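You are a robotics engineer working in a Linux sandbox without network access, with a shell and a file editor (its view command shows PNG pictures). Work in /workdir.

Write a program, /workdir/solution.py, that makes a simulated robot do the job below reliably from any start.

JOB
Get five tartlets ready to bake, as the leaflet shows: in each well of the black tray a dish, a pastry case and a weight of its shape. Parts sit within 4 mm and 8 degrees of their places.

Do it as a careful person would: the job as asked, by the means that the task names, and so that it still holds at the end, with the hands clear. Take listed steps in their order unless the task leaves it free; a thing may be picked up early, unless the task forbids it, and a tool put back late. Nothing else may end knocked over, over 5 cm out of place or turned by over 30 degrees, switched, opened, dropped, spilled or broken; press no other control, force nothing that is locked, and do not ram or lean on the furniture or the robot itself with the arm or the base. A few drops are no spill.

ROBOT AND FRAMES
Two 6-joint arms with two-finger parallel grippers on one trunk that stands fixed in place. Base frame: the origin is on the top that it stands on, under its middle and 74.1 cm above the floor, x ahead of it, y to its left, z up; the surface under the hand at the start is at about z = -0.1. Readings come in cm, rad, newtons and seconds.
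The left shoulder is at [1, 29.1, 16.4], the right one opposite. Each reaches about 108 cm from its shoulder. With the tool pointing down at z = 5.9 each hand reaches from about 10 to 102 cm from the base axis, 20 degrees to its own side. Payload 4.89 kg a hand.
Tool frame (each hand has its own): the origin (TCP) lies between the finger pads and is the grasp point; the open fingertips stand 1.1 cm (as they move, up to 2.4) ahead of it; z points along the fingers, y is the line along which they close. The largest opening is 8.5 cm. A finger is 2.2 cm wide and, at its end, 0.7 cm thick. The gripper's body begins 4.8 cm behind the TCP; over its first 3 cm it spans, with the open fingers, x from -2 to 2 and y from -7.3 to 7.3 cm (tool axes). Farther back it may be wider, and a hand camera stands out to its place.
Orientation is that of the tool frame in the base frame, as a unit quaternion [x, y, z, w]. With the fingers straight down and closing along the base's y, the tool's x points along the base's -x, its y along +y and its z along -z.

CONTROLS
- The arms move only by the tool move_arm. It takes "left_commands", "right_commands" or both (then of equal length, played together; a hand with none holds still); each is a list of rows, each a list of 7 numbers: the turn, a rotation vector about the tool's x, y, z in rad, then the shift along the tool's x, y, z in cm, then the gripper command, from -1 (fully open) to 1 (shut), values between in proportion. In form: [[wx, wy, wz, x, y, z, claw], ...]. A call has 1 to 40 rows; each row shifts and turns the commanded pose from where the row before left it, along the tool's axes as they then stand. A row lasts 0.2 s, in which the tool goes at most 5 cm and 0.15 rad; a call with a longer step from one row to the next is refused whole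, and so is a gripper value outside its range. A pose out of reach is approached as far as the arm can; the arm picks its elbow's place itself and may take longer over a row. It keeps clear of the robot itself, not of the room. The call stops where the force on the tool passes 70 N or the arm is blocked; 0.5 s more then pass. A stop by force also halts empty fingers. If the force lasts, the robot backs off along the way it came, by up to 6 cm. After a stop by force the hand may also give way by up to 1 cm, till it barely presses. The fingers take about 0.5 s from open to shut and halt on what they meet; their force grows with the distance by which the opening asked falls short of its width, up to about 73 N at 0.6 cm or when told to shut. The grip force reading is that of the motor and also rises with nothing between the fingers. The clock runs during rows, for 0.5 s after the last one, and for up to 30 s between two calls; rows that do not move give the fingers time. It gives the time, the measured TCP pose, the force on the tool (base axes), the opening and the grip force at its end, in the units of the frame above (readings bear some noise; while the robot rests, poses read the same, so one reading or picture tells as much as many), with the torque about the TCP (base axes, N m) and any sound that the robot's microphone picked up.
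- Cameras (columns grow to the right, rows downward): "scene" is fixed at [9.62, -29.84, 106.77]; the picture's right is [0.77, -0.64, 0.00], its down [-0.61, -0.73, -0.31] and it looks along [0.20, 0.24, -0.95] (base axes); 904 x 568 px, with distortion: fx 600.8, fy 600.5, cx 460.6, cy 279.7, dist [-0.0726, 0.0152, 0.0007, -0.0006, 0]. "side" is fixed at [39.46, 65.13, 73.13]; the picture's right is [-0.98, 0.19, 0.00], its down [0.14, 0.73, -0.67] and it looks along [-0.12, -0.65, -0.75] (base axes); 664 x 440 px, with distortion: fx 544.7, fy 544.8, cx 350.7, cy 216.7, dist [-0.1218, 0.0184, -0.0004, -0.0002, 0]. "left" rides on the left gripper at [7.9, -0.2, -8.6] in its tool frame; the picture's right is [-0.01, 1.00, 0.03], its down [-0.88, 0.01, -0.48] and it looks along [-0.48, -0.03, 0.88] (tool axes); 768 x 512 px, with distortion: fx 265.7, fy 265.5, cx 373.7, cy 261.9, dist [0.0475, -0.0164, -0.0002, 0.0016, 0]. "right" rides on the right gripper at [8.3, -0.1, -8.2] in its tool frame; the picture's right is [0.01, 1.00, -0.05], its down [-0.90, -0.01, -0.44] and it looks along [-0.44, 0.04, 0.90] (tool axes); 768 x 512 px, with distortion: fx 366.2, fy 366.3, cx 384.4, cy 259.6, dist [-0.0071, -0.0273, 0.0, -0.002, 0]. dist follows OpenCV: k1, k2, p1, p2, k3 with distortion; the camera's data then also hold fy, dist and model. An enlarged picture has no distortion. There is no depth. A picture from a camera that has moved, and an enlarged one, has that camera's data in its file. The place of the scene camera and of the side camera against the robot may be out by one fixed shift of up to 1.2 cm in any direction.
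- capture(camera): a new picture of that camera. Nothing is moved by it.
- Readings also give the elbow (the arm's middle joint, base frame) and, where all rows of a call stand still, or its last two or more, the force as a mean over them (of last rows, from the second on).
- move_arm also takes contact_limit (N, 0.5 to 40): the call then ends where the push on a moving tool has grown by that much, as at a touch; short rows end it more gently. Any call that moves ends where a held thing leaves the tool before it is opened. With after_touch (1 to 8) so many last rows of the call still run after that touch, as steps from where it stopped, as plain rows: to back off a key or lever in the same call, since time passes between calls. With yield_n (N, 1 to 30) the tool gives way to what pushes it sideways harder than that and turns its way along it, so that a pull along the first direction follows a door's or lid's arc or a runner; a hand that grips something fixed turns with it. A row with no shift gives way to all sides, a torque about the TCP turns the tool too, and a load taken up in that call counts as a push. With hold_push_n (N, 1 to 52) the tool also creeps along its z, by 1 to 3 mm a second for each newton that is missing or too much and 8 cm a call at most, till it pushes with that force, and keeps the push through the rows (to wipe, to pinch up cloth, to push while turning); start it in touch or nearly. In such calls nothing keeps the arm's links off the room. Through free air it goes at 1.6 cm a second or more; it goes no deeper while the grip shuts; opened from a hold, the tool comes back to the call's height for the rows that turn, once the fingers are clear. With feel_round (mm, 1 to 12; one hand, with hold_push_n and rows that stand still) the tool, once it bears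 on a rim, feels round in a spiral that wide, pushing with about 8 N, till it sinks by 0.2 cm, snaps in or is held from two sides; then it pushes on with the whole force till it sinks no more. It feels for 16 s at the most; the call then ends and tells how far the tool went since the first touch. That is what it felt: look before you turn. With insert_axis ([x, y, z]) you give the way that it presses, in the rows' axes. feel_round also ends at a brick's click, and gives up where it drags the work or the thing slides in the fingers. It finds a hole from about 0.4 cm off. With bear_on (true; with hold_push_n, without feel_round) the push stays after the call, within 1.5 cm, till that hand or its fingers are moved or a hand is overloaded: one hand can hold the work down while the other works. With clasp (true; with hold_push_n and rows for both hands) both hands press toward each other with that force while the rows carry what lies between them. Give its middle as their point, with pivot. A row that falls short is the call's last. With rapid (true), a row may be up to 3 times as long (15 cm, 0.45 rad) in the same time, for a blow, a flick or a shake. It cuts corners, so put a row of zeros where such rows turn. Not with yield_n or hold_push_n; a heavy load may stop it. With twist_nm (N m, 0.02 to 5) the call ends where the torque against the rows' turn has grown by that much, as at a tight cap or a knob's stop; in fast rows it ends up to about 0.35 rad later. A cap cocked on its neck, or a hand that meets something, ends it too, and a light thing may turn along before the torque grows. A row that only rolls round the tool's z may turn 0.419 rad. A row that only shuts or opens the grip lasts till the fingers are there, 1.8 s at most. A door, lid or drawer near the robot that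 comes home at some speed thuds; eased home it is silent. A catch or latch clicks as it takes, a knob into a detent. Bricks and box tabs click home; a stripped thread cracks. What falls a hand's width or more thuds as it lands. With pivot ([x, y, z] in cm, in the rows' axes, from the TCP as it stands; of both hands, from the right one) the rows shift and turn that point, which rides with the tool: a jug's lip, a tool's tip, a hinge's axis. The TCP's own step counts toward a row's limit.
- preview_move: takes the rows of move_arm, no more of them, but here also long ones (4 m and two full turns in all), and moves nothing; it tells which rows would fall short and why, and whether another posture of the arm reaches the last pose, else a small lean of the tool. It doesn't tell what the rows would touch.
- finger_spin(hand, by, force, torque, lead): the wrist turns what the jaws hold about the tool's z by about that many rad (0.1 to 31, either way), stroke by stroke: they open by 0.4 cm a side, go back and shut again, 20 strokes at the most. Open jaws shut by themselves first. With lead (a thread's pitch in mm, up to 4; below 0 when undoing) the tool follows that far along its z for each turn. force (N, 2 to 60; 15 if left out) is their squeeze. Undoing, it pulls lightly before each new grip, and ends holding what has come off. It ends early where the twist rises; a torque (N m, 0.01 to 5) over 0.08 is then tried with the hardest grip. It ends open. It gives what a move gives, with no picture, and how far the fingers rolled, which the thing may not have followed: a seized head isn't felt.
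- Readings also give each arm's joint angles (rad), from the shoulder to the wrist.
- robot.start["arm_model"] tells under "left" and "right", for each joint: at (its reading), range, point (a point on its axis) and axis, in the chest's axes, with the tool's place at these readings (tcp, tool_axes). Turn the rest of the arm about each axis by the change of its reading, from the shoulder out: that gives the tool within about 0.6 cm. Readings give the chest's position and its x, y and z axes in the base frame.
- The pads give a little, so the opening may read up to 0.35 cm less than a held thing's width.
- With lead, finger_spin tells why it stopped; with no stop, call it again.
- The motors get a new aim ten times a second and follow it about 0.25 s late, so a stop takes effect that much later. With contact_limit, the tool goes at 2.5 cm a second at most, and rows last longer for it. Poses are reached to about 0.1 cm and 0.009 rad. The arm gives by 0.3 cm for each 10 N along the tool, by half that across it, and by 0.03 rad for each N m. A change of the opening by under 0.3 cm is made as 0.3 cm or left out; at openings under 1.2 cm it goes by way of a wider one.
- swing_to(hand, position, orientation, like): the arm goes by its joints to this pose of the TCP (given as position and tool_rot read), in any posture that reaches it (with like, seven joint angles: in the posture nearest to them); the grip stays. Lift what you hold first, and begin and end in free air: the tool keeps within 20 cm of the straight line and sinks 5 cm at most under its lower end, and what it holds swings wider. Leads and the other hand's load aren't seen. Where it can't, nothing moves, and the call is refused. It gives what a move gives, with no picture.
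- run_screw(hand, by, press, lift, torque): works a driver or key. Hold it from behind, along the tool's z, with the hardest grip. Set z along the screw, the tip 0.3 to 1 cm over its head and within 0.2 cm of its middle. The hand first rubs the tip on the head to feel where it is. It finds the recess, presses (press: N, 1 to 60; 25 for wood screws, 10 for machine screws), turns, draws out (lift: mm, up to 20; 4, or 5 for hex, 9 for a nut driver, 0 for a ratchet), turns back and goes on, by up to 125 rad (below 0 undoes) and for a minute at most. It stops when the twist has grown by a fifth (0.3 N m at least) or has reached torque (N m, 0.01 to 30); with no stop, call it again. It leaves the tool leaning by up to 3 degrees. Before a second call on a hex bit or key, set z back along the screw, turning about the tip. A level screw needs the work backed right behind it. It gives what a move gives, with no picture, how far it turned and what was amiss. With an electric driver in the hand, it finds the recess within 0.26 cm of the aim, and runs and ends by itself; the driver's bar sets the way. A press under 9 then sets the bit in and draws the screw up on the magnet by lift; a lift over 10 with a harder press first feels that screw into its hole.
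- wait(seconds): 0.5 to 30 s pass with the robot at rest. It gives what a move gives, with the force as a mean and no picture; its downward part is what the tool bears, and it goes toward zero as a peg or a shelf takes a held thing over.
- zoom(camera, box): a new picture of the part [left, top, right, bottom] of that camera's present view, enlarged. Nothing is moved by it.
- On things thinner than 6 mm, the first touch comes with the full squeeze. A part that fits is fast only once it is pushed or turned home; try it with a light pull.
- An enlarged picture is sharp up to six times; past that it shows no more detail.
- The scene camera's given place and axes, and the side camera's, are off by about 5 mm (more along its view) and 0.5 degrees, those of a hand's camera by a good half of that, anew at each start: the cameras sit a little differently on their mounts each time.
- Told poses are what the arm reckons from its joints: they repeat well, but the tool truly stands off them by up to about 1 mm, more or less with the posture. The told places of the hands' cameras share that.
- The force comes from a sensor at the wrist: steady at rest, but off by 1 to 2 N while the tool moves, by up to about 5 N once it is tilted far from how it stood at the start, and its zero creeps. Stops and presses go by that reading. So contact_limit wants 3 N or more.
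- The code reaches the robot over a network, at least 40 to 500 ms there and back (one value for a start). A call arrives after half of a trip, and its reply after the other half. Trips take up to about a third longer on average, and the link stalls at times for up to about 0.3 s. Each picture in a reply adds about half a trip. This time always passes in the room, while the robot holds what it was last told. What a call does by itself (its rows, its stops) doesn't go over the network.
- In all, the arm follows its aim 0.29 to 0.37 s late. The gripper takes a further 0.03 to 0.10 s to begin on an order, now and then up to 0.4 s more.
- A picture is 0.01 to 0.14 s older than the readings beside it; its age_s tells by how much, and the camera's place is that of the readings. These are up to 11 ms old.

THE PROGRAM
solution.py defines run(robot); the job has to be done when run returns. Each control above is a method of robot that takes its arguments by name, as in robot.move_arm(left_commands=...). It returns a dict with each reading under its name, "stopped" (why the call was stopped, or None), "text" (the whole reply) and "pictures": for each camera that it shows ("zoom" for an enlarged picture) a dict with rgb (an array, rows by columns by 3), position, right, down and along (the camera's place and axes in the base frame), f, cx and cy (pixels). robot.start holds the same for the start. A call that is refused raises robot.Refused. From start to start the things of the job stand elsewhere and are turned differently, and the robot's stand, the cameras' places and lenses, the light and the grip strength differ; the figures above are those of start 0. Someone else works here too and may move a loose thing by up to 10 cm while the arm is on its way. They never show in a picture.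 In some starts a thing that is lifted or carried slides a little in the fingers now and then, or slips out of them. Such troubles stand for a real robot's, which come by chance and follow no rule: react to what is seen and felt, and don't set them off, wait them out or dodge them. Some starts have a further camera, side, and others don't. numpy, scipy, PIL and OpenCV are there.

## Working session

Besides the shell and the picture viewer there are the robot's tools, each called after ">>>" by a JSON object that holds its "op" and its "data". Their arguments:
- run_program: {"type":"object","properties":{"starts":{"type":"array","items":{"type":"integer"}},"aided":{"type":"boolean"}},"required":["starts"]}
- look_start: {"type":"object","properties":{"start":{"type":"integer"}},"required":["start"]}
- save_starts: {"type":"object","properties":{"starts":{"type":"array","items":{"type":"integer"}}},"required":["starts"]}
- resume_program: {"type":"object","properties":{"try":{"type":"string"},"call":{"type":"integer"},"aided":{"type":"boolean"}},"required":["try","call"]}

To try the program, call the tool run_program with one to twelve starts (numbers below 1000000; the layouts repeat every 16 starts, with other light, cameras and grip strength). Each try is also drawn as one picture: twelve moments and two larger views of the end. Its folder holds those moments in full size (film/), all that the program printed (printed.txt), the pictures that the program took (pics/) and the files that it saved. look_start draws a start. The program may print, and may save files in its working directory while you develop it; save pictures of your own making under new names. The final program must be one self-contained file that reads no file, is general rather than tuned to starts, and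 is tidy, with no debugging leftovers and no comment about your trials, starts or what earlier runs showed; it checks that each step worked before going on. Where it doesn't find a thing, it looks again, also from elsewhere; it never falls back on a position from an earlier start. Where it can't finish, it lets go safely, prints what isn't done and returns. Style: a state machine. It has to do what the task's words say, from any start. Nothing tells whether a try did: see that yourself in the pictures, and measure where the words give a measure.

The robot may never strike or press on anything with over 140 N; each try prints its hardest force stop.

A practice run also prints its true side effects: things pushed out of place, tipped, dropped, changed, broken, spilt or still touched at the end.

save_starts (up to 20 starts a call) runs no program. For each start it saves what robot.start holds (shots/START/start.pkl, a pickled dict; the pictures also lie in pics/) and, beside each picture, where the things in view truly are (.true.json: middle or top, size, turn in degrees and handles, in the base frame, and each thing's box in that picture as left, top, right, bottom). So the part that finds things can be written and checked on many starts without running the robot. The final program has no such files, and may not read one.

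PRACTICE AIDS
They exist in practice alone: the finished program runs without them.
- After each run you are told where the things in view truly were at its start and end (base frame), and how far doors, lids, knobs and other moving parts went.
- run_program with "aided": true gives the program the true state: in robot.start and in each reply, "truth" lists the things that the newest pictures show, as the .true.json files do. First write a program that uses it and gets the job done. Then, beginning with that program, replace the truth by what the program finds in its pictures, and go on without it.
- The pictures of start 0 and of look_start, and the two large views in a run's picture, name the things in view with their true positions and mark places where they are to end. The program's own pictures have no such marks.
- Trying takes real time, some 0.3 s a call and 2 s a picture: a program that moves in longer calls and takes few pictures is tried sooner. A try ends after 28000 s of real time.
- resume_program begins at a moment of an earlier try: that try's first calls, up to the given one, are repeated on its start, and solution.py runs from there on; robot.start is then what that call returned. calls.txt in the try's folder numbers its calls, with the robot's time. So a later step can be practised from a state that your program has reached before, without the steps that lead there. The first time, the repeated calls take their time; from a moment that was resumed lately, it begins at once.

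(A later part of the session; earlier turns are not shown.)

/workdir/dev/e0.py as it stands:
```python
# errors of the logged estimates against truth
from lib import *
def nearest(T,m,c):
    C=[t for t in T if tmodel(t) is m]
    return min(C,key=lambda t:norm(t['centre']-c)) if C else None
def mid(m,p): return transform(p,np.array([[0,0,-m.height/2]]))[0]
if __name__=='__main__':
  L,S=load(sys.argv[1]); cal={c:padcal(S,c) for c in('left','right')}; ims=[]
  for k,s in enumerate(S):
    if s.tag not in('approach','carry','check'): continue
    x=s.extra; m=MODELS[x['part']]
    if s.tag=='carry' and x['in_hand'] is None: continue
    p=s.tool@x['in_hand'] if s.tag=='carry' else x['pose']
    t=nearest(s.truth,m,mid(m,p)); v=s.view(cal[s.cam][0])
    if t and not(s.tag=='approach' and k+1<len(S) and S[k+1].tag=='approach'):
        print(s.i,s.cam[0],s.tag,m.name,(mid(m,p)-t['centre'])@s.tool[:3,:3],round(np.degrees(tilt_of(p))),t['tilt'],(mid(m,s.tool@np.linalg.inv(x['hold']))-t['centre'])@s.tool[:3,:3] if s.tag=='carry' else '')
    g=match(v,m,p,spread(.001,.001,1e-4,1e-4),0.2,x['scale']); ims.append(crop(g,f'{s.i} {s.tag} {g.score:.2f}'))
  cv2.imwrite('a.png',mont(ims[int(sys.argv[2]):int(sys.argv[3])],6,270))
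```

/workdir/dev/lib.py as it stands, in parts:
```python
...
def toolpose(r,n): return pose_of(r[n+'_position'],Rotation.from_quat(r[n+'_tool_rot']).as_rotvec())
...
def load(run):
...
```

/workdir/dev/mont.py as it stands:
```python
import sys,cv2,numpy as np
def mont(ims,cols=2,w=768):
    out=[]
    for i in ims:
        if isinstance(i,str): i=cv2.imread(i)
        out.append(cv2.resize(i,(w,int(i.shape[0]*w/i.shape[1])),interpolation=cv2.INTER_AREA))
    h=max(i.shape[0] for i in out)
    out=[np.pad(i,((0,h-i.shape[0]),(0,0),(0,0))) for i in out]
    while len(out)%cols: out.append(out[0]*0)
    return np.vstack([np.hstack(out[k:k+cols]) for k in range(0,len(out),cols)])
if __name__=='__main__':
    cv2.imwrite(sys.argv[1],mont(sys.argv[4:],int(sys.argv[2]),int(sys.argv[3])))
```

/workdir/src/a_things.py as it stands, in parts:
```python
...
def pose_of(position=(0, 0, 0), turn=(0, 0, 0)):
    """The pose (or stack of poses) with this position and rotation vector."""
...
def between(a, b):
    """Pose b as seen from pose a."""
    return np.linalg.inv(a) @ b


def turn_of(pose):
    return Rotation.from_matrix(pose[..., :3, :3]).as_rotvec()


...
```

```bash
cd /workdir; grep -vE "survey ->|place ->|SETBACK the tray" runs/009_start12/notes.txt | sed -n '14,200p' | cut -c1-170 | sed 's/  */ /g'; echo; grep -n -A22 "doesn't sit" runs/009_start36/notes.txt | cut -c1-220
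```

```text
[79 t=128] check -> CHOOSE [ 0.07 -0.09 -0. ] tilt 0 yaw -30.0 [0.76]
[82 t=134] choose -> APPROACH right round dish [41. 30.87 2.08] tilt 18 cost 0.17 lean 0.00 open 7.6
[85 t=136] approach -> GRASP [40.9 30.96 1.98] tilt 18 scale 1.008 [0.55 0.58 0.65 0.67 0.7 ]
[88 t=144] grasp -> CARRY w 5.84 F 16.4
[91 t=147] carry -> PLACE well 2 inhand [ 0.14 -0.01 0.05] [0.13 0.15 0. ] F 15.4 tray [27.43 8.08 0.42] -96.4 1.000 [[0.53 0.62]]
[96 t=156] check -> CHOOSE [ 0.03 -0.14 -0.03] tilt 0 yaw 30.0 [0.69]
[101 t=164] choose -> APPROACH right square dish [20.71 37.19 2.02] tilt 20 cost 1.87 lean 0.70 open 7.2
[104 t=166] approach -> GRASP [20.64 37.22 1.89] tilt 19 scale 1.005 [0.56 0.58 0.6 0.74 0.81]
[107 t=174] grasp -> CARRY w 5.48 F 17.1
[110 t=178] carry -> PLACE well 4 inhand [-0.11 -0. -0.1 ] [0.02 0.23 0.01] F 16.9 tray [27.43 8.12 0.44] -96.4 0.999 [[0.48 0.51]]
[115 t=188] check -> CHOOSE [-0.06 0.07 -0.11] tilt 0 yaw 0.2 [0.8]
[122 t=204] choose -> APPROACH left round dish [26.25 52.48 1.98] tilt 13 cost 0.28 lean 0.00 open 7.6
[125 t=207] approach -> GRASP [26.13 52.49 1.89] tilt 13 scale 1.004 [0.72 0.79 0.84 0.81]
[128 t=214] grasp -> CARRY w 5.84 F 16.6
[131 t=219] carry -> PLACE well 1 inhand [ 0.22 -0.01 -0.05] [-0.02 0.94 0. ] F 17.3 tray [27.44 8.12 0.49] -96.3 0.996 [[0.63 0.62]]
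[136 t=228] check -> CHOOSE [ 0.05 -0.02 -0.06] tilt 0 yaw 30.0 [0.78]
[136 t=228] choose -> INSPECT 
[140 t=233] inspect -> CHOOSE 
[143 t=238] choose -> APPROACH left square case [38.05 47.74 2.9 ] tilt 0 cost 0.02 lean 0.00 open 6.7
[146 t=240] approach -> GRASP [37.98 47.82 2.77] tilt 0 scale 1.006 [0.75 0.76 0.77 0.77]
[149 t=248] grasp -> CARRY w 4.2 F 7.1
[152 t=252] carry -> PLACE well 3 inhand [0. 0. 0.] [0. 0. 0.] F 6.1 tray [27.47 8.17 0.42] -96.5 1.001 [[0.77 0.48]]
[157 t=262] SETBACK the square case doesn't sit right
[157 t=262] check -> CHOOSE [-0.04 -0.47 0.23] tilt 13 yaw -2.2 [0.73]
[160 t=268] choose -> APPROACH left square case [15.38 -8.64 2.02] tilt 0 cost 0.07 lean 0.00 open 6.7
[163 t=271] approach -> GRASP [15.44 -8.71 1.83] tilt 0 scale 1.006 [0.66 0.68 0.69 0.78 0.77]
[166 t=278] grasp -> CARRY w 4.44 F 3.6
[169 t=281] carry -> PLACE well 4 inhand [ 0.03 -0. -0.04] [ 0.05 -0.66 -0.05] F 4.0 tray [27.51 8.16 0.51] -96.6 0.998 [[0.55 0.39]]
[174 t=290] SETBACK the square case doesn't sit right
[174 t=290] check -> CHOOSE [-0.77 0.11 1.04] tilt 0 yaw 0.0 [0.74]
[177 t=295] choose -> APPROACH left round case [ 25.74 -10.42 2.96] tilt 0 cost 0.00 lean 0.00 open 7.1
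[180 t=298] approach -> GRASP [ 25.84 -10.44 2.81] tilt 0 scale 1.007 [0.74 0.74 0.8 0.77 0.75]
[182 t=303] STOP stopped in row 1 (left hand): the held thing left the tool; the commanded pose is now the measured one
[183 t=305] STOP stopped in row 5 (left hand): the held thing left the tool; the commanded pose is now the measured one
[183 t=305] grasp -> CARRY w 4.8 F 0.0
[185 t=309] SETBACK the round case has to be found again: it slipped out of the fingers
[185 t=309] carry -> SURVEY 
[213 t=354] choose -> APPROACH left round case [ 13.07 -29.59 1.99] tilt 0 cost 0.69 lean 0.00 open 7.1
[216 t=356] approach -> GRASP [ 13.11 -29.66 1.82] tilt 0 scale 1.010 [0.72 0.76 0.75 0.82 0.82]
[219 t=364] grasp -> CARRY w 4.88 F 3.4
[222 t=367] carry -> PLACE well 2 inhand [ 0.06 -0.01 -0.19] [ 0.24 -0.36 0. ] F 2.5 tray [27.56 8.14 0.41] -96.6 1.002 [[0.66 0.52]]
[227 t=377] check -> CHOOSE [ 0.02 -0.01 0.06] tilt 0 yaw 15.0 [0.79]
[230 t=381] choose -> APPROACH left round case [ 25.7 -10.34 2.77] tilt 0 cost 0.00 lean 0.00 open 7.1
[233 t=384] approach -> GRASP [ 25.91 -10.41 2.68] tilt 0 scale 0.989 [0.55 0.58 0.75 0.74]
[236 t=391] grasp -> CARRY w 4.6 F 2.9
[239 t=394] carry -> PLACE well 1 inhand [0. 0. 0.] [0. 0. 0.] F 2.4 tray [27.56 8.15 0.43] -96.6 1.001 [[0.64 0.69]]
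[244 t=403] SETBACK the round case doesn't sit right
[244 t=403] check -> CHOOSE [-0.56 -0.76 1.17] tilt 7 yaw -45.0 [0.8]
[247 t=408] choose -> APPROACH left round case [ 37.54 -13.8 2.52] tilt 20 cost 0.17 lean 0.00 open 7.1
[250 t=411] approach -> GRASP [ 37.63 -13.82 2.44] tilt 20 scale 1.008 [0.74 0.72 0.73 0.77 0.75]
[253 t=418] grasp -> CARRY w 4.84 F 2.5
[256 t=422] carry -> PLACE well 0 inhand [ 0.07 0.01 -0.11] [0.13 1.53 0. ] F 2.6 tray [27.56 8.15 0.4 ] -96.6 1.002 [[0.59 0.65]]
[261 t=431] SETBACK the round case doesn't sit right
[261 t=431] check -> CHOOSE [-0.15 -0.81 0.84] tilt 10 yaw -14.2 [0.8]
[261 t=431] choose -> INSPECT 
[265 t=435] inspect -> CHOOSE 
[268 t=440] choose -> APPROACH left round weight [45.72 20.2 4.2 ] tilt 0 cost 0.00 lean 0.00 open 3.2
[271 t=443] approach -> GRASP [45.71 20.29 4.14] tilt 0 scale 1.001 [0.74 0.8 0.79 0.82 0.81]
[274 t=450] grasp -> CARRY w 1.48 F 17.3
[277 t=452] carry -> PLACE well 0 inhand [0.19 0.01 0.04] [0.02 0.17 0. ] F 17.3 tray [27.55 8.16 0.4 ] -96.6 1.002 [[0.58 0.75]]
[282 t=462] check -> CHOOSE [ 0.05 0.05 -0.32] tilt 0 yaw -15.0 [0.85]
[285 t=468] choose -> APPROACH left square weight [37.81 20.02 3.51] tilt 25 cost 0.39 lean 0.00 open 3.2
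[288 t=470] approach -> GRASP [37.75 20.05 3.39] tilt 26 scale 1.004 [0.74 0.68 0.72 0.84 0.82]
[291 t=477] grasp -> CARRY w 1.52 F 18.4
[294 t=481] carry -> SURVEY well 3 inhand [0. 0. 0.] [0. 0. 0.] F 18.5 tray [27.55 8.16 0.4 ] -96.6 1.002 [[0.58 0.75]]
[303 t=492] choose -> CARRY 
[306 t=495] carry -> SURVEY well 3 inhand [0. 0. 0.] [0. 0. 0.] F 17.9 tray [27.52 8.12 0.45] -96.6 1.000 []
[315 t=506] choose -> CARRY 
[318 t=509] carry -> SURVEY well 3 inhand [0. 0. 0.] [0. 0. 0.] F 17.9 tray [27.53 8.13 0.47] -96.6 1.000 []
[341 t=534] choose -> CARRY 
[344 t=539] carry -> SURVEY well 3 inhand [0. 0. 0.] [0. 0. 0.] F 17.9 tray [27.32 8.14 0.5 ] -96.6 1.000 []
[353 t=550] choose -> CARRY 
[356 t=554] carry -> SURVEY well 3 inhand [0. 0. 0.] [0. 0. 0.] F 18.1 tray [27.52 8.29 0.69] -96.6 1.000 []
[365 t=564] choose -> CARRY 
[368 t=568] carry -> SURVEY well 3 inhand [0. 0. 0.] [0. 0. 0.] F 17.7 tray [27.56 8.12 0.45] -96.6 1.000 []
[377 t=578] choose -> CARRY 
[380 t=582] carry -> SURVEY well 3 inhand [0. 0. 0.] [0. 0. 0.] F 17.8 tray [27.55 8.11 0.45] -96.6 1.000 []
[389 t=592] choose -> CARRY 
[392 t=596] carry -> SURVEY well 3 inhand [0. 0. 0.] [0. 0. 0.] F 17.9 tray [27.55 8.11 0.47] -96.6 1.000 []
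[401 t=606] choose -> CARRY 
[404 t=610] carry -> SURVEY well 3 inhand [0. 0. 0.] [0. 0. 0.] F 17.7 tray [27.54 8.12 0.47] -96.6 1.000 []
[413 t=620] choose -> CARRY 
[416 t=624] carry -> PLACE well 3 inhand [0.22 0. 0.17] [-0.01 -0.64 0.86] F 17.8 tray [27.5 8.16 0.44] -96.6 1.000 [[0.73 0.64]]
[421 t=633] SETBACK the square weight doesn't sit right
[421 t=633] check -> CHOOSE [ 0.22 0.3 -0.49] tilt 0 yaw 0.3 [0.85]
[424 t=638] choose -> APPROACH left round weight [41.15 5.16 4.18] tilt 0 cost 0.00 lean 0.00 open 3.2
[427 t=641] approach -> GRASP [41.33 5.12 3.91] tilt 0 scale 0.999 [0.69 0.75 0.78 0.86 0.84]
[430 t=648] grasp -> CARRY w 1.44 F 16.3
[433 t=650] carry -> PLACE well 1 inhand [0.08 0.02 0.14] [-0.08 1.2 0. ] F 16.5 tray [27.53 8.16 0.44] -96.6 1.000 [[0.62 0.8 ]]
[438 t=660] check -> CHOOSE [-0.01 0.04 -0.36] tilt 0 yaw -30.0 [0.84]
[441 t=664] choose -> APPROACH left square weight [38.37 -1.94 4.21] tilt 0 cost 0.03 lean 0.00 open 3.2
[444 t=666] approach -> GRASP [38.47 -1.99 4.03] tilt 0 scale 1.003 [0.75 0.75 0.81 0.79 0.82]
[447 t=674] grasp -> CARRY w 1.48 F 18.6
[450 t=676] carry -> PLACE well 4 inhand [0.17 0. 0.13] [-0.01 0.4 -0.2 ] F 18.5 tray [27.55 8.15 0.38] -96.6 1.003 [[0.8 0.65]]
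[455 t=686] check -> CHOOSE [ 0. 0.07 -0.43] tilt 0 yaw -0.3 [0.87]
[460 t=693] choose -> APPROACH left round weight [45.42 -5.84 3.78] tilt 22 cost 0.81 lean 0.20 open 3.2
[463 t=696] approach -> GRASP [45.71 -5.88 3.36] tilt 23 scale 1.002 [0.68 0.88 0.82]
[466 t=703] grasp -> CARRY w 1.48 F 18.8
[469 t=706] carry -> PLACE well 2 inhand [ 0.2 0.02 -0.03] [0.1 0.29 0. ] F 19.1 tray [27.56 8.16 0.41] -96.6 1.002 [[0.71 0.5 ]]
[474 t=716] check -> CHOOSE [ 0.05 0.13 -0.35] tilt 0 yaw -30.0 [0.78]
[474 t=716] choose -> INSPECT 
[478 t=721] inspect -> CHOOSE 
[478 t=721] choose -> FINISH 
[480 t=724] finish -> DONE 

24:[97 t=157] SETBACK the round dish doesn't sit right
25-[97 t=157] check -> CHOOSE [ 0.17 -0.14  0.03] tilt 10 yaw 30.2 [0.86]
26-[100 t=162] choose -> APPROACH left square dish [16.62 38.17  1.19] tilt 0 cost 3.93 lean 0.70 open 7.2
27-[103 t=165] SETBACK the square dish wasn't picked up: the way to it is blocked
28-[103 t=165] approach -> CHOOSE [16.49 38.26  1.13] tilt 0 scale 1.000 []
29-[110 t=180] choose -> APPROACH right round dish [15.99 27.25  1.25] tilt 0 cost 0.73 lean 0.00 open 7.6
30-[113 t=182] approach -> GRASP [15.9  27.28  1.27] tilt 0 scale 1.004 [0.72 0.74 0.81 0.79 0.78]
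31-[116 t=193] grasp -> CARRY w 5.81 F 4.3
32-[119 t=196] carry -> PLACE well 1 inhand [ 0.08 -0.01  0.05] [ 0.   -1.77 -0.  ] F 5.0 tray [25.18  3.18  0.24] -94.0 1.000 [[0.69 0.43]]
33-[123 t=204] place -> CHECK 
34-[124 t=204] check -> CHOOSE [0.08 0.02 0.06] tilt 0 yaw -0.0 [0.77]
35-[126 t=206] PREVIEW right hand would fall short: row 6 (row 6: the arm would meet the robot's body; short by 5.0 cm and 0.0 rad; no clear posture reaches the last pose from here)
36-[127 t=206] PREVIEW right hand would fall short: row 6 (row 6: the arm would meet the robot's body; short by 5.0 cm and 0.0 rad; no clear posture reaches the last pose from here)
37-[128 t=206] PREVIEW right hand would fall short: row 6 (row 6: the arm would meet the robot's body; short by 3.6 cm and 0.017 rad; no clear posture reaches the last pose from here)
38-[129 t=206] PREVIEW right hand would fall short: row 6 (row 6: the arm would meet the robot's body; short by 4.6 cm and 0.017 rad; no clear posture reaches the last pose from here)
39-[130 t=206] PREVIEW right hand would fall short: row 6 (row 6: the arm would meet the robot's body; short by 3.3 cm and 0.0 rad; another posture of the arm reaches the last pose)
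40-[131 t=206] PREVIEW right hand would fall short: row 6 (row 6: the arm would meet the robot's body; short by 3.4 cm and 0.0 rad; another posture of the arm reaches the last pose)
41-[132 t=206] PREVIEW right hand would fall short: row 6 (row 6: the arm would meet the robot's body; short by 2.8 cm and 0.0 rad; another posture of the arm reaches the last pose)
42-[133 t=206] PREVIEW right hand would fall short: row 6 (row 6: the arm would meet the robot's body; short by 3.3 cm and 0.017 rad; another posture of the arm reaches the last pose)
43-[134 t=206] PREVIEW right hand would fall short: row 6 (row 6: the arm would meet the other arm; short by 3.5 cm and 0.0 rad; no clear posture reaches the last pose from here; it does with t
44-[135 t=206] PREVIEW right hand would fall short: row 6 (row 6: the arm would meet the other arm; short by 3.6 cm and 0.0 rad; no clear posture reaches the last pose from here; it does with t
45-[136 t=206] PREVIEW right hand would fall short: row 6 (row 6: the arm would meet the robot's body; short by 3.0 cm and 0.0 rad; no clear posture reaches the last pose from here; it does wit
46-[137 t=206] PREVIEW right hand would fall short: row 6 (row 6: the arm would meet the other arm; short by 3.6 cm and 0.017 rad; no clear posture reaches the last pose from here; it does with
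```

```bash
cd /workdir/dev; python3 e0.py 009_start12 21 45 | sed 's/  */ /g' | tail -32; python3 - <<'E'
from lib import *
L,S=load('009_start12')
for i in (147,148,149,151,154,155,164,165,166,181,182,183,184,217,218,234,235,251,252):
    l=L[i]; r=l['reply']; print(i,l['tag'],round((1-l['kw']['left_commands'][-1][6])*4.25,2),r['left_width'],r['left_gripper_force'],r['left_contact_force'],r['t'])
E
```

```text
222 l carry round case [-0.04 0.02 -0.02] 0 1 [ 0.03 0.02 -0.2 ]
227 l check round case [-0.03 0.11 -0.04] 0 0 
233 l approach round case [-0.06 0.09 0.02] 0 0 
239 l carry round case [-0.09 -0. 0.02] 0 0 [-0.09 -0. 0.02]
244 l check round case [ 0.77 -0.05 -1.19] 7 0 
250 l approach round case [ 0.02 0.01 -0.11] 20 20 
256 l carry round case [-0.06 -0.02 -0.09] 2 1 [-0.03 -0.03 -0.19]
261 l check round case [ 0.58 0.06 -0.86] 10 0 
271 l approach round weight [ 0.11 0.07 -0.04] 0 0 
277 l carry round weight [-0.03 0.05 0.08] 0 0 [0.16 0.04 0.11]
282 l check round weight [-0.19 0.05 0.26] 0 0 
288 l approach square weight [ 0. -0.06 0.05] 26 27 
294 l carry square weight [0.08 0.06 0.22] 0 2 [0.08 0.06 0.22]
306 l carry square weight [0.13 0.01 0.25] 0 1 [0.13 0.01 0.25]
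318 l carry square weight [0.13 0.03 0.22] 0 1 [0.13 0.03 0.22]
344 l carry square weight [ 0.08 -0.01 0.22] 0 1 [ 0.08 -0.01 0.22]
356 l carry square weight [0.15 0.05 0.22] 0 1 [0.15 0.05 0.22]
368 l carry square weight [ 0.1 -0.04 0.24] 0 1 [ 0.1 -0.04 0.24]
380 l carry square weight [0.13 0.06 0.26] 0 1 [0.13 0.06 0.26]
392 l carry square weight [ 0.14 -0.04 0.29] 0 1 [ 0.14 -0.04 0.29]
404 l carry square weight [0.11 0.04 0.24] 0 0 [0.11 0.04 0.24]
416 l carry square weight [-0.17 0.02 0.13] 1 1 [0.07 0.02 0.3 ]
421 l check square weight [-0.21 -0.01 0.39] 0 0 
427 l approach round weight [-0.1 0.09 0.19] 0 0 
433 l carry round weight [-0.15 0.03 0.15] 1 0 [-0.11 0.01 0.29]
438 l check round weight [-0.18 -0.01 0.27] 0 0 
444 l approach square weight [-0.05 0.05 0.07] 0 0 
450 l carry square weight [-0.22 -0. 0.24] 1 0 [-0.06 -0.01 0.37]
455 l check square weight [-0.22 0.06 0.39] 0 0 
463 l approach round weight [0.04 0.07 0.09] 23 22 
469 l carry round weight [-0.06 0.06 0.13] 0 0 [0.13 0.04 0.06]
474 l check round weight [-0.22 0.03 0.34] 0 0 
147 grasp 6.7 6.72 0.1 [0.7, -0.2, 0.6] 243.7
148 grasp 4.38 4.24 7.0 [0.3, -0.5, 4.8] 245.9
149 grasp 4.38 4.2 7.1 [0.7, -0.2, -1.0] 248.4
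151 carry 4.38 4.24 6.1 [1.0, 0.6, -0.3] 252.3
154 place 4.38 4.2 6.4 [0.7, -0.1, 0.2] 258.0
155 place 5.93 5.96 0.1 [1.1, 0.0, 0.4] 259.3
164 grasp 6.73 6.76 0.1 [0.7, -0.3, 0.3] 274.2
165 grasp 4.38 4.48 4.6 [0.2, 1.1, 3.8] 275.7
166 grasp 4.38 4.44 3.6 [0.8, -0.7, -0.7] 278.2
181 grasp 7.15 7.12 0.1 [0.7, -0.3, 0.5] 301.3
182 grasp 4.79 4.92 5.1 [0.6, 0.4, 0.8] 303.1
183 grasp 4.79 4.8 0.0 [0.8, 0.0, -0.7] 304.8
184 carry 6.34 6.4 0.0 [0.9, 0.0, -0.6] 306.1
217 grasp 7.15 7.2 0.0 [0.8, -0.3, -0.1] 359.7
218 grasp 4.8 4.92 3.1 [0.8, -0.1, 2.8] 361.0
234 grasp 7.1 7.16 0.0 [0.7, -0.1, -0.1] 387.3
235 grasp 4.69 4.6 3.0 [0.3, 0.3, 3.3] 388.6
251 grasp 7.14 7.16 0.0 [0.7, -0.7, 0.4] 414.1
252 grasp 4.79 4.84 2.7 [1.2, -0.1, 2.9] 415.4
```

View /workdir/dev/a.png

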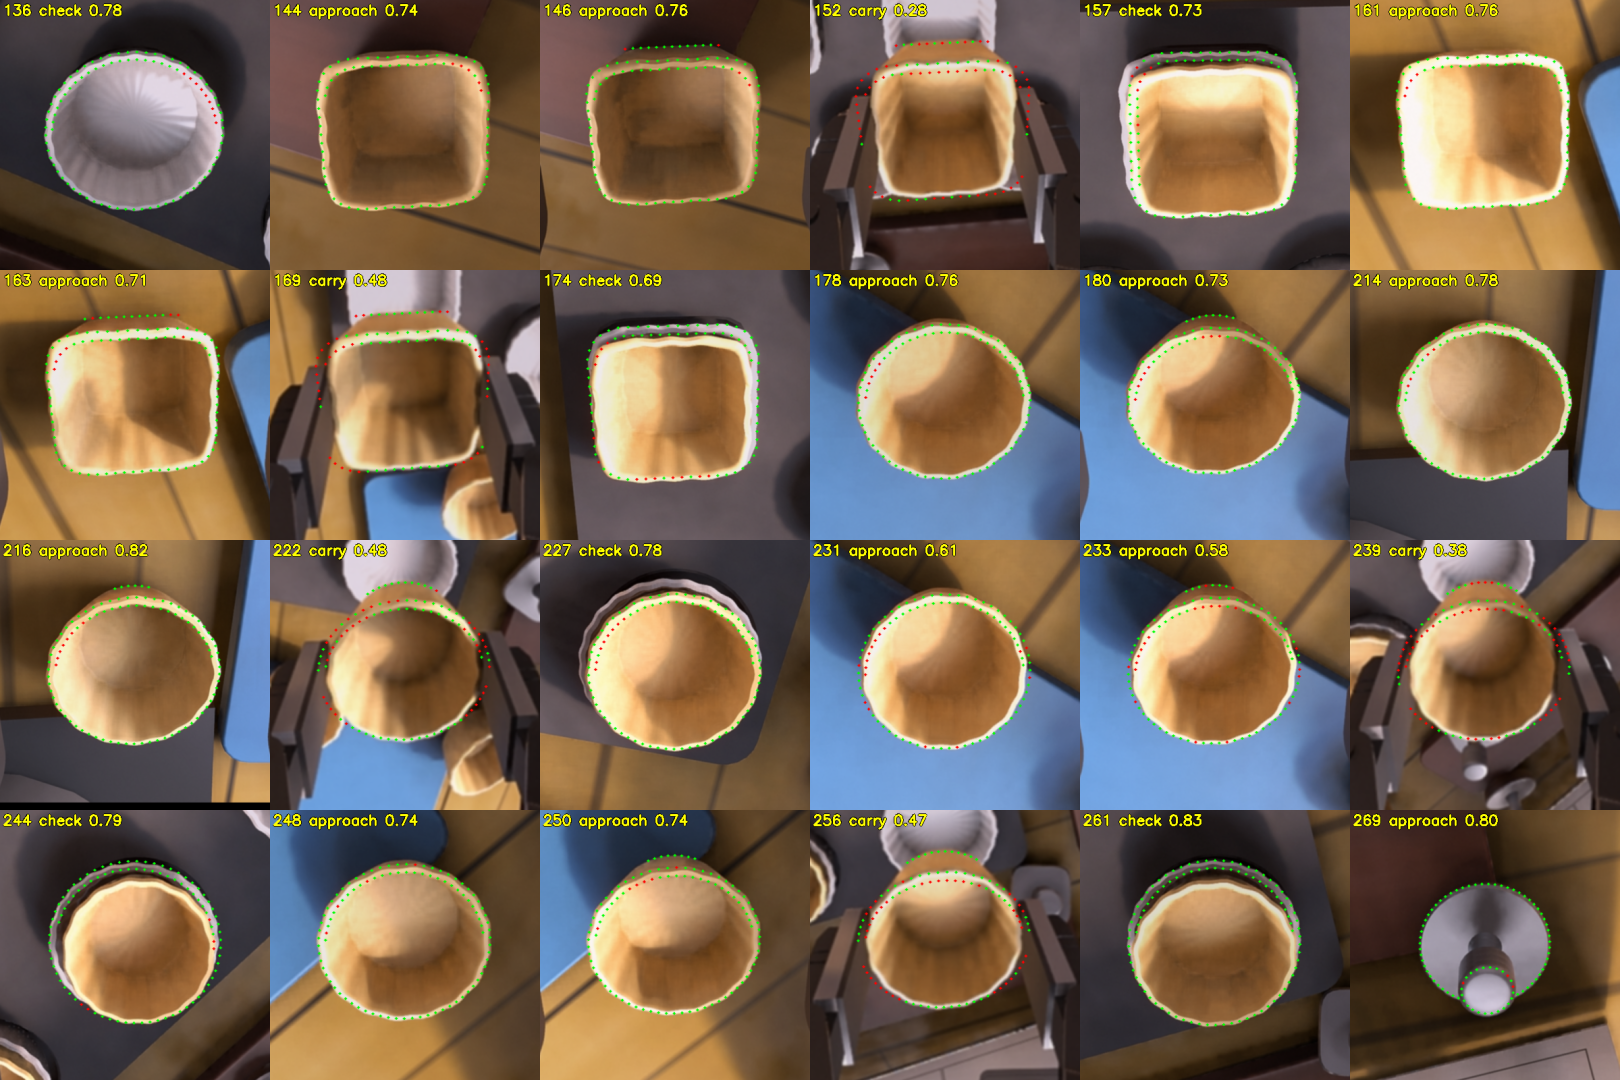

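```bash
cd /workdir; cat > solution.py <<'E'
import numpy as np
def run(robot):
    def op(*ws):
        r=robot.move_arm(left_commands=[[0,0,0,0,0,0,1-2*w/8.5] for w in ws])
        print(np.round(ws[-1],2),len(ws),r['t'],r['left_width'],r['left_gripper_force'],r['left_contact_force'][2],(r['stopped'] or '')[:60])
    def wait():
        r=robot.wait(seconds=2); print('   wait',r['left_width'],r['left_gripper_force'],r['left_contact_force'][2])
    def pic(): robot.zoom(camera='left',box=[192,128,576,384])
    pic()
    op(5.45); op(5.1); op(4.78); wait(); pic(); op(4.46); wait(); op(6.7); pic()
    op(5.35); op(5.0); op(4.65); wait(); op(6.0)
    op(*np.arange(5.9,4.6,-0.06)); wait(); op(6.0)
    op(5.2); op(4.88); wait(); op(4.56); wait(); op(6.7); pic()
    print([k for k in robot.start][:40])
E
```

```text
(no output)
```

>>> {"op": "resume_program", "data": {"try": "009_start12", "call": 147, "aided": true}}

```text
start 12: the program ran to its end; ended at 286 s after 25 calls; force stops 0; side effects: none; picture: runs/010_start12/film.png
truly, at the start (base frame, cm): tartlet tray middle [27.5, 8.1, -0.1], turned -96.0 degrees; round tartlet dish middle [40.7, 31.0, 1.0], turned 20.0 degrees; round pastry case middle [37.2, -13.8, 1.2], turned 170.0 degrees; round pastry weight middle [45.8, 20.2, 2.2], turned 79.0 degrees; round tartlet dish middle [26.1, 52.3, 0.8], turned 164.0 degrees; round pastry case middle [13.0, -29.7, 0.5], turned -1.0 degrees; round pastry weight middle [41.2, 5.1, 2.2], turned -165.0 degrees; round tartlet dish middle [27.9, 23.3, 1.4], turned -46.0 degrees; round pastry case middle [25.8, -10.5, 1.5], turned -32.0 degrees; round pastry weight middle [45.0, -5.9, 1.7], turned 83.0 degrees; square tartlet dish middle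 [31.4, -33.0, 1.3], turned 128.0 degrees; square pastry case middle [38.0, 47.8, 1.5], turned 108.0 degrees; square pastry weight middle [38.5, 20.0, 1.7], turned -112.0 degrees; square tartlet dish middle [21.0, 37.2, 1.0], turned -176.0 degrees; square pastry case middle [15.4, -8.7, 0.5], turned 67.0 degrees; square pastry weight middle [38.4, -2.0, 2.2], turned 149.0 degrees
truly, at the end (base frame, cm): tartlet tray middle [27.5, 8.1, -0.1], turned -96.0 degrees; round tartlet dish middle [30.6, -1.2, 0.7], turned 27.0 degrees; round pastry case middle [37.2, -13.8, 1.2], turned 170.0 degrees; round pastry weight middle [45.8, 20.2, 2.2], turned 79.0 degrees; round tartlet dish middle [31.5, 7.6, 0.7], turned 97.0 degrees; round pastry case middle [13.0, -29.7, 0.5], turned -1.0 degrees; round pastry weight middle [41.2, 5.1, 2.2], turned -165.0 degrees; round tartlet dish middle [32.6, 16.3, 0.7], turned -52.0 degrees; round pastry case middle [25.8, -10.5, 1.5], turned -32.0 degrees; round pastry weight middle [45.0, -5.9, 1.7], turned 83.0 degrees; square tartlet dish middle [23.8, 12.9, 0.7], turned 173.0 degrees; square pastry case middle [38.0, 47.7, 1.5], turned 108.0 degrees; square pastry weight middle [38.5, 20.0, 1.7], turned -112.0 degrees; square tartlet dish middle [22.9, 4.2, 0.7], turned 174.0 degrees; square pastry case middle [15.4, -8.7, 0.5], turned 67.0 degrees; square pastry weight middle [38.4, -2.0, 2.2], turned 149.0 degrees
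5.45 1 245.4 5.44 0.1 0.6 
5.1 1 247.2 5.12 0.1 0.7 
4.78 1 248.9 4.84 0.4 0.8 stopped in row 1 (left hand): the held thing left the tool; 
   wait 4.88 0.5 0.7
4.46 1 253.2 4.52 3.2 2.0 
   wait 4.52 2.4 2.0
6.7 1 257.2 6.72 0.0 0.7 
5.35 1 258.8 5.4 0.0 0.5 
5.0 1 260.6 5.0 0.3 0.7 
4.65 1 261.9 4.68 2.4 2.1 
   wait 4.68 2.2 1.8
6.0 1 265.9 6.04 0.1 0.0 
4.64 22 271.4 4.76 0.7 -0.3 
   wait 4.76 1.2 0.1
6.0 1 275.5 6.04 0.0 -0.2 
5.2 1 276.8 5.24 0.0 0.2 
4.88 1 277.9 4.96 1.0 0.2 
   wait 4.96 0.8 -0.1
4.56 1 281.9 4.6 2.8 1.7 
   wait 4.6 2.0 1.4
6.7 1 285.9 6.68 0.1 0.2 
['stopped', 'text', 't', 'left_position', 'left_tool_rot', 'left_contact_force', 'left_torque', 'left_width', 'left_gripper_force', 'left_joint angles', 'left_elbow', 'right_position', 'right_tool_rot', 'right_contact_force', 'right_torque', 'right_width', 'right_gripper_force', 'right_joint angles', 'right_elbow', "left joints allow a turn about the tool's z of", 'chest position', 'chest axes', 'truth', 'pictures', 'arm_model']
```

```bash
cd /workdir/dev; grep -E "choose -> APPROACH left square dish" ../runs/009_start36/notes.txt | cut -c1-130 | head -8;  grep PREVIEW ../runs/009_start36/notes.txt | grep -c "left hand"; python3 - <<'E'
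from lib import *
L,S=load('009_start36')
for i,l in enumerate(L):
    if l['call']=='move_arm' and l['tag']=='approach' and L[i-1]['call']=='zoom' and i>100 and 'left_commands' in l['kw']:
        a=toolpose(L[i-2]['reply'],'left'); p=a.copy()
        for r in l['kw']['left_commands']: p=p@pose_of(r[3:6],r[:3])
        b=toolpose(l['reply'],'left'); print(i,a[:3,3],p[:3,3],b[:3,3],turn_of(between(p,b)),l['reply']['left_contact_force'],-p[:3,2])
print(L[102]['reply']['text'][:200]); print(L[99]['reply']['text'][:300]); print(np.array(L[99]['kw']['left_commands']))
s=[s for s in S if s.i==97][0]; print([ (t['centre'],t['tilt']) for t in s.truth if 'round tart' in t['name']])
for i in (114,115,116): print(L[i]['reply']['right_width'],L[i]['reply']['right_gripper_force'],L[i]['reply']['right_contact_force'],(1-L[i]['kw']['right_commands'][-1][6])*4.25)
cv2.imwrite('a.png',mont([s.file for s in S if s.i in(97,101,119)]+sorted(glob.glob('../runs/009_start36/film/*'))[7:8],2,600))
E
```

```text
[100 t=162] choose -> APPROACH left square dish [16.62 38.17  1.19] tilt 0 cost 3.93 lean 0.70 open 7.2
[157 t=224] choose -> APPROACH left square dish [16.49 38.26  1.13] tilt 0 cost 6.32 lean 0.85 open 7.2
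[184 t=251] choose -> APPROACH left square dish [16.51 38.26  1.15] tilt 0 cost 8.30 lean 0.85 open 7.2
[190 t=256] choose -> APPROACH left square dish [16.5  38.34  1.15] tilt 0 cost 11.53 lean 0.85 open 7.2
[207 t=281] choose -> APPROACH left square dish [16.49 38.25  1.14] tilt 0 cost 13.55 lean 0.85 open 7.2
[242 t=309] choose -> APPROACH left square dish [16.51 38.27  1.14] tilt 0 cost 15.53 lean 0.85 open 7.2
[259 t=333] choose -> APPROACH left square dish [16.5  38.27  1.15] tilt 0 cost 18.76 lean 0.85 open 7.2
[289 t=360] choose -> APPROACH left square dish [16.5  38.24  1.16] tilt 0 cost 20.75 lean 0.85 open 7.2
4
102 [20.92 38.66  8.52] [17.92 38.37  5.01] [18.67 38.42  5.89] [-0. -0. -0.] [0.2, -0.9, 0.1] [0.64 0.08 0.77]
159 [21.37 38.85  7.88] [18.03 38.43  4.94] [18.69 38.56  5.51] [-0. -0. -0.] [0.9, -1.1, 0.2] [0.75 0.09 0.66]
186 [21.41 38.76  7.93] [18.03 38.46  4.97] [18.67 38.49  5.51] [ 0. -0.  0.] [1.3, -1.3, 0.1] [0.75 0.09 0.66]
192 [21.4  39.02  7.87] [18.03 38.5   4.9 ] [18.78 38.59  5.56] [-0. -0.  0.] [1.0, -1.3, -0.2] [0.75 0.1  0.66]
209 [21.35 38.8   7.92] [18.03 38.4   4.94] [18.66 38.52  5.55] [0.   0.01 0.  ] [1.3, -1.3, -0.4] [0.74 0.09 0.66]
244 [21.43 38.87  7.97] [18.06 38.45  5.  ] [18.72 38.57  5.48] [-0. -0.  0.] [1.2, -1.0, 0.3] [0.75 0.09 0.66]
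261 [21.36 38.81  7.9 ] [18.01 38.37  4.94] [18.76 38.52  5.62] [ 0.  0. -0.] [1.1, -1.2, -0.1] [0.75 0.09 0.66]
291 [21.34 38.79  7.96] [17.99 38.37  4.97] [18.72 38.41  5.63] [-0. -0.  0.] [1.2, -1.3, 0.0] [0.74 0.09 0.66]
319 [21.31 38.89  7.83] [17.94 38.49  4.86] [18.7  38.58  5.43] [-0. -0. -0.] [1.1, -1.1, 0.3] [0.75 0.09 0.66]
325 [21.38 38.84  7.97] [18.03 38.43  5.  ] [18.74 38.55  5.57] [-0.  0.  0.] [1.0, -1.1, 0.2] [0.75 0.09 0.66]
362 [21.33 38.75  7.87] [17.96 38.35  4.93] [18.69 38.47  5.48] [-0. -0. -0.] [0.7, -1.3, 0.1] [0.75 0.09 0.66]
389 [21.34 38.82  7.96] [17.98 38.35  5.01] [18.71 38.47  5.58] [ 0. -0. -0.] [1.0, -1.1, -0.1] [0.75 0.1  0.66]
395 [21.36 38.84  7.9 ] [17.99 38.5   4.96] [18.71 38.55  5.5 ] [ 0. -0.  0.] [0.9, -1.1, 0.2] [0.75 0.08 0.66]
401 [21.4  38.88  7.89] [18.04 38.43  4.91] [18.7  38.54  5.49] [ 0. -0. -0.] [1.1, -1.1, 0.2] [0.75 0.09 0.66]
t: 164.0
left_position: [18.67, 38.42, 5.89]
left_tool_rot: [-0.058, 0.938, -0.022, -0.342]
left_contact_force: [0.2, -0.9, 0.1]
left_torque: [0.15, 0.01, -0.08]
left_width: 7.25
left_gripper_force: 0
every row is in reach
[[-0.05  0.06  0.07 -0.51  7.07  0.04 -0.69]
 [-0.05  0.06  0.07 -0.02  7.08  0.39 -0.69]
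 [-0.04  0.07  0.07  0.44  7.04  0.74 -0.69]
 [-0.04  0.07  0.07  0.88  6.94  1.08 -0.69]
 [-0.    0.   -0.   -1.67 -0.    6.48 -0.69]]
[([28.8, -5.8, 0.5], 0), ([30.0, 11.5, 0.5], 0), ([15.9, 27.3, 0.1], 0)]
7.62 0.0 [-0.3, 0.0, 0.2] 7.619673917829324
5.81 4.5 [-0.4, -0.1, 0.8] 5.524892989299335
5.81 4.3 [-0.8, 0.0, -0.7] 5.524892989299335
```

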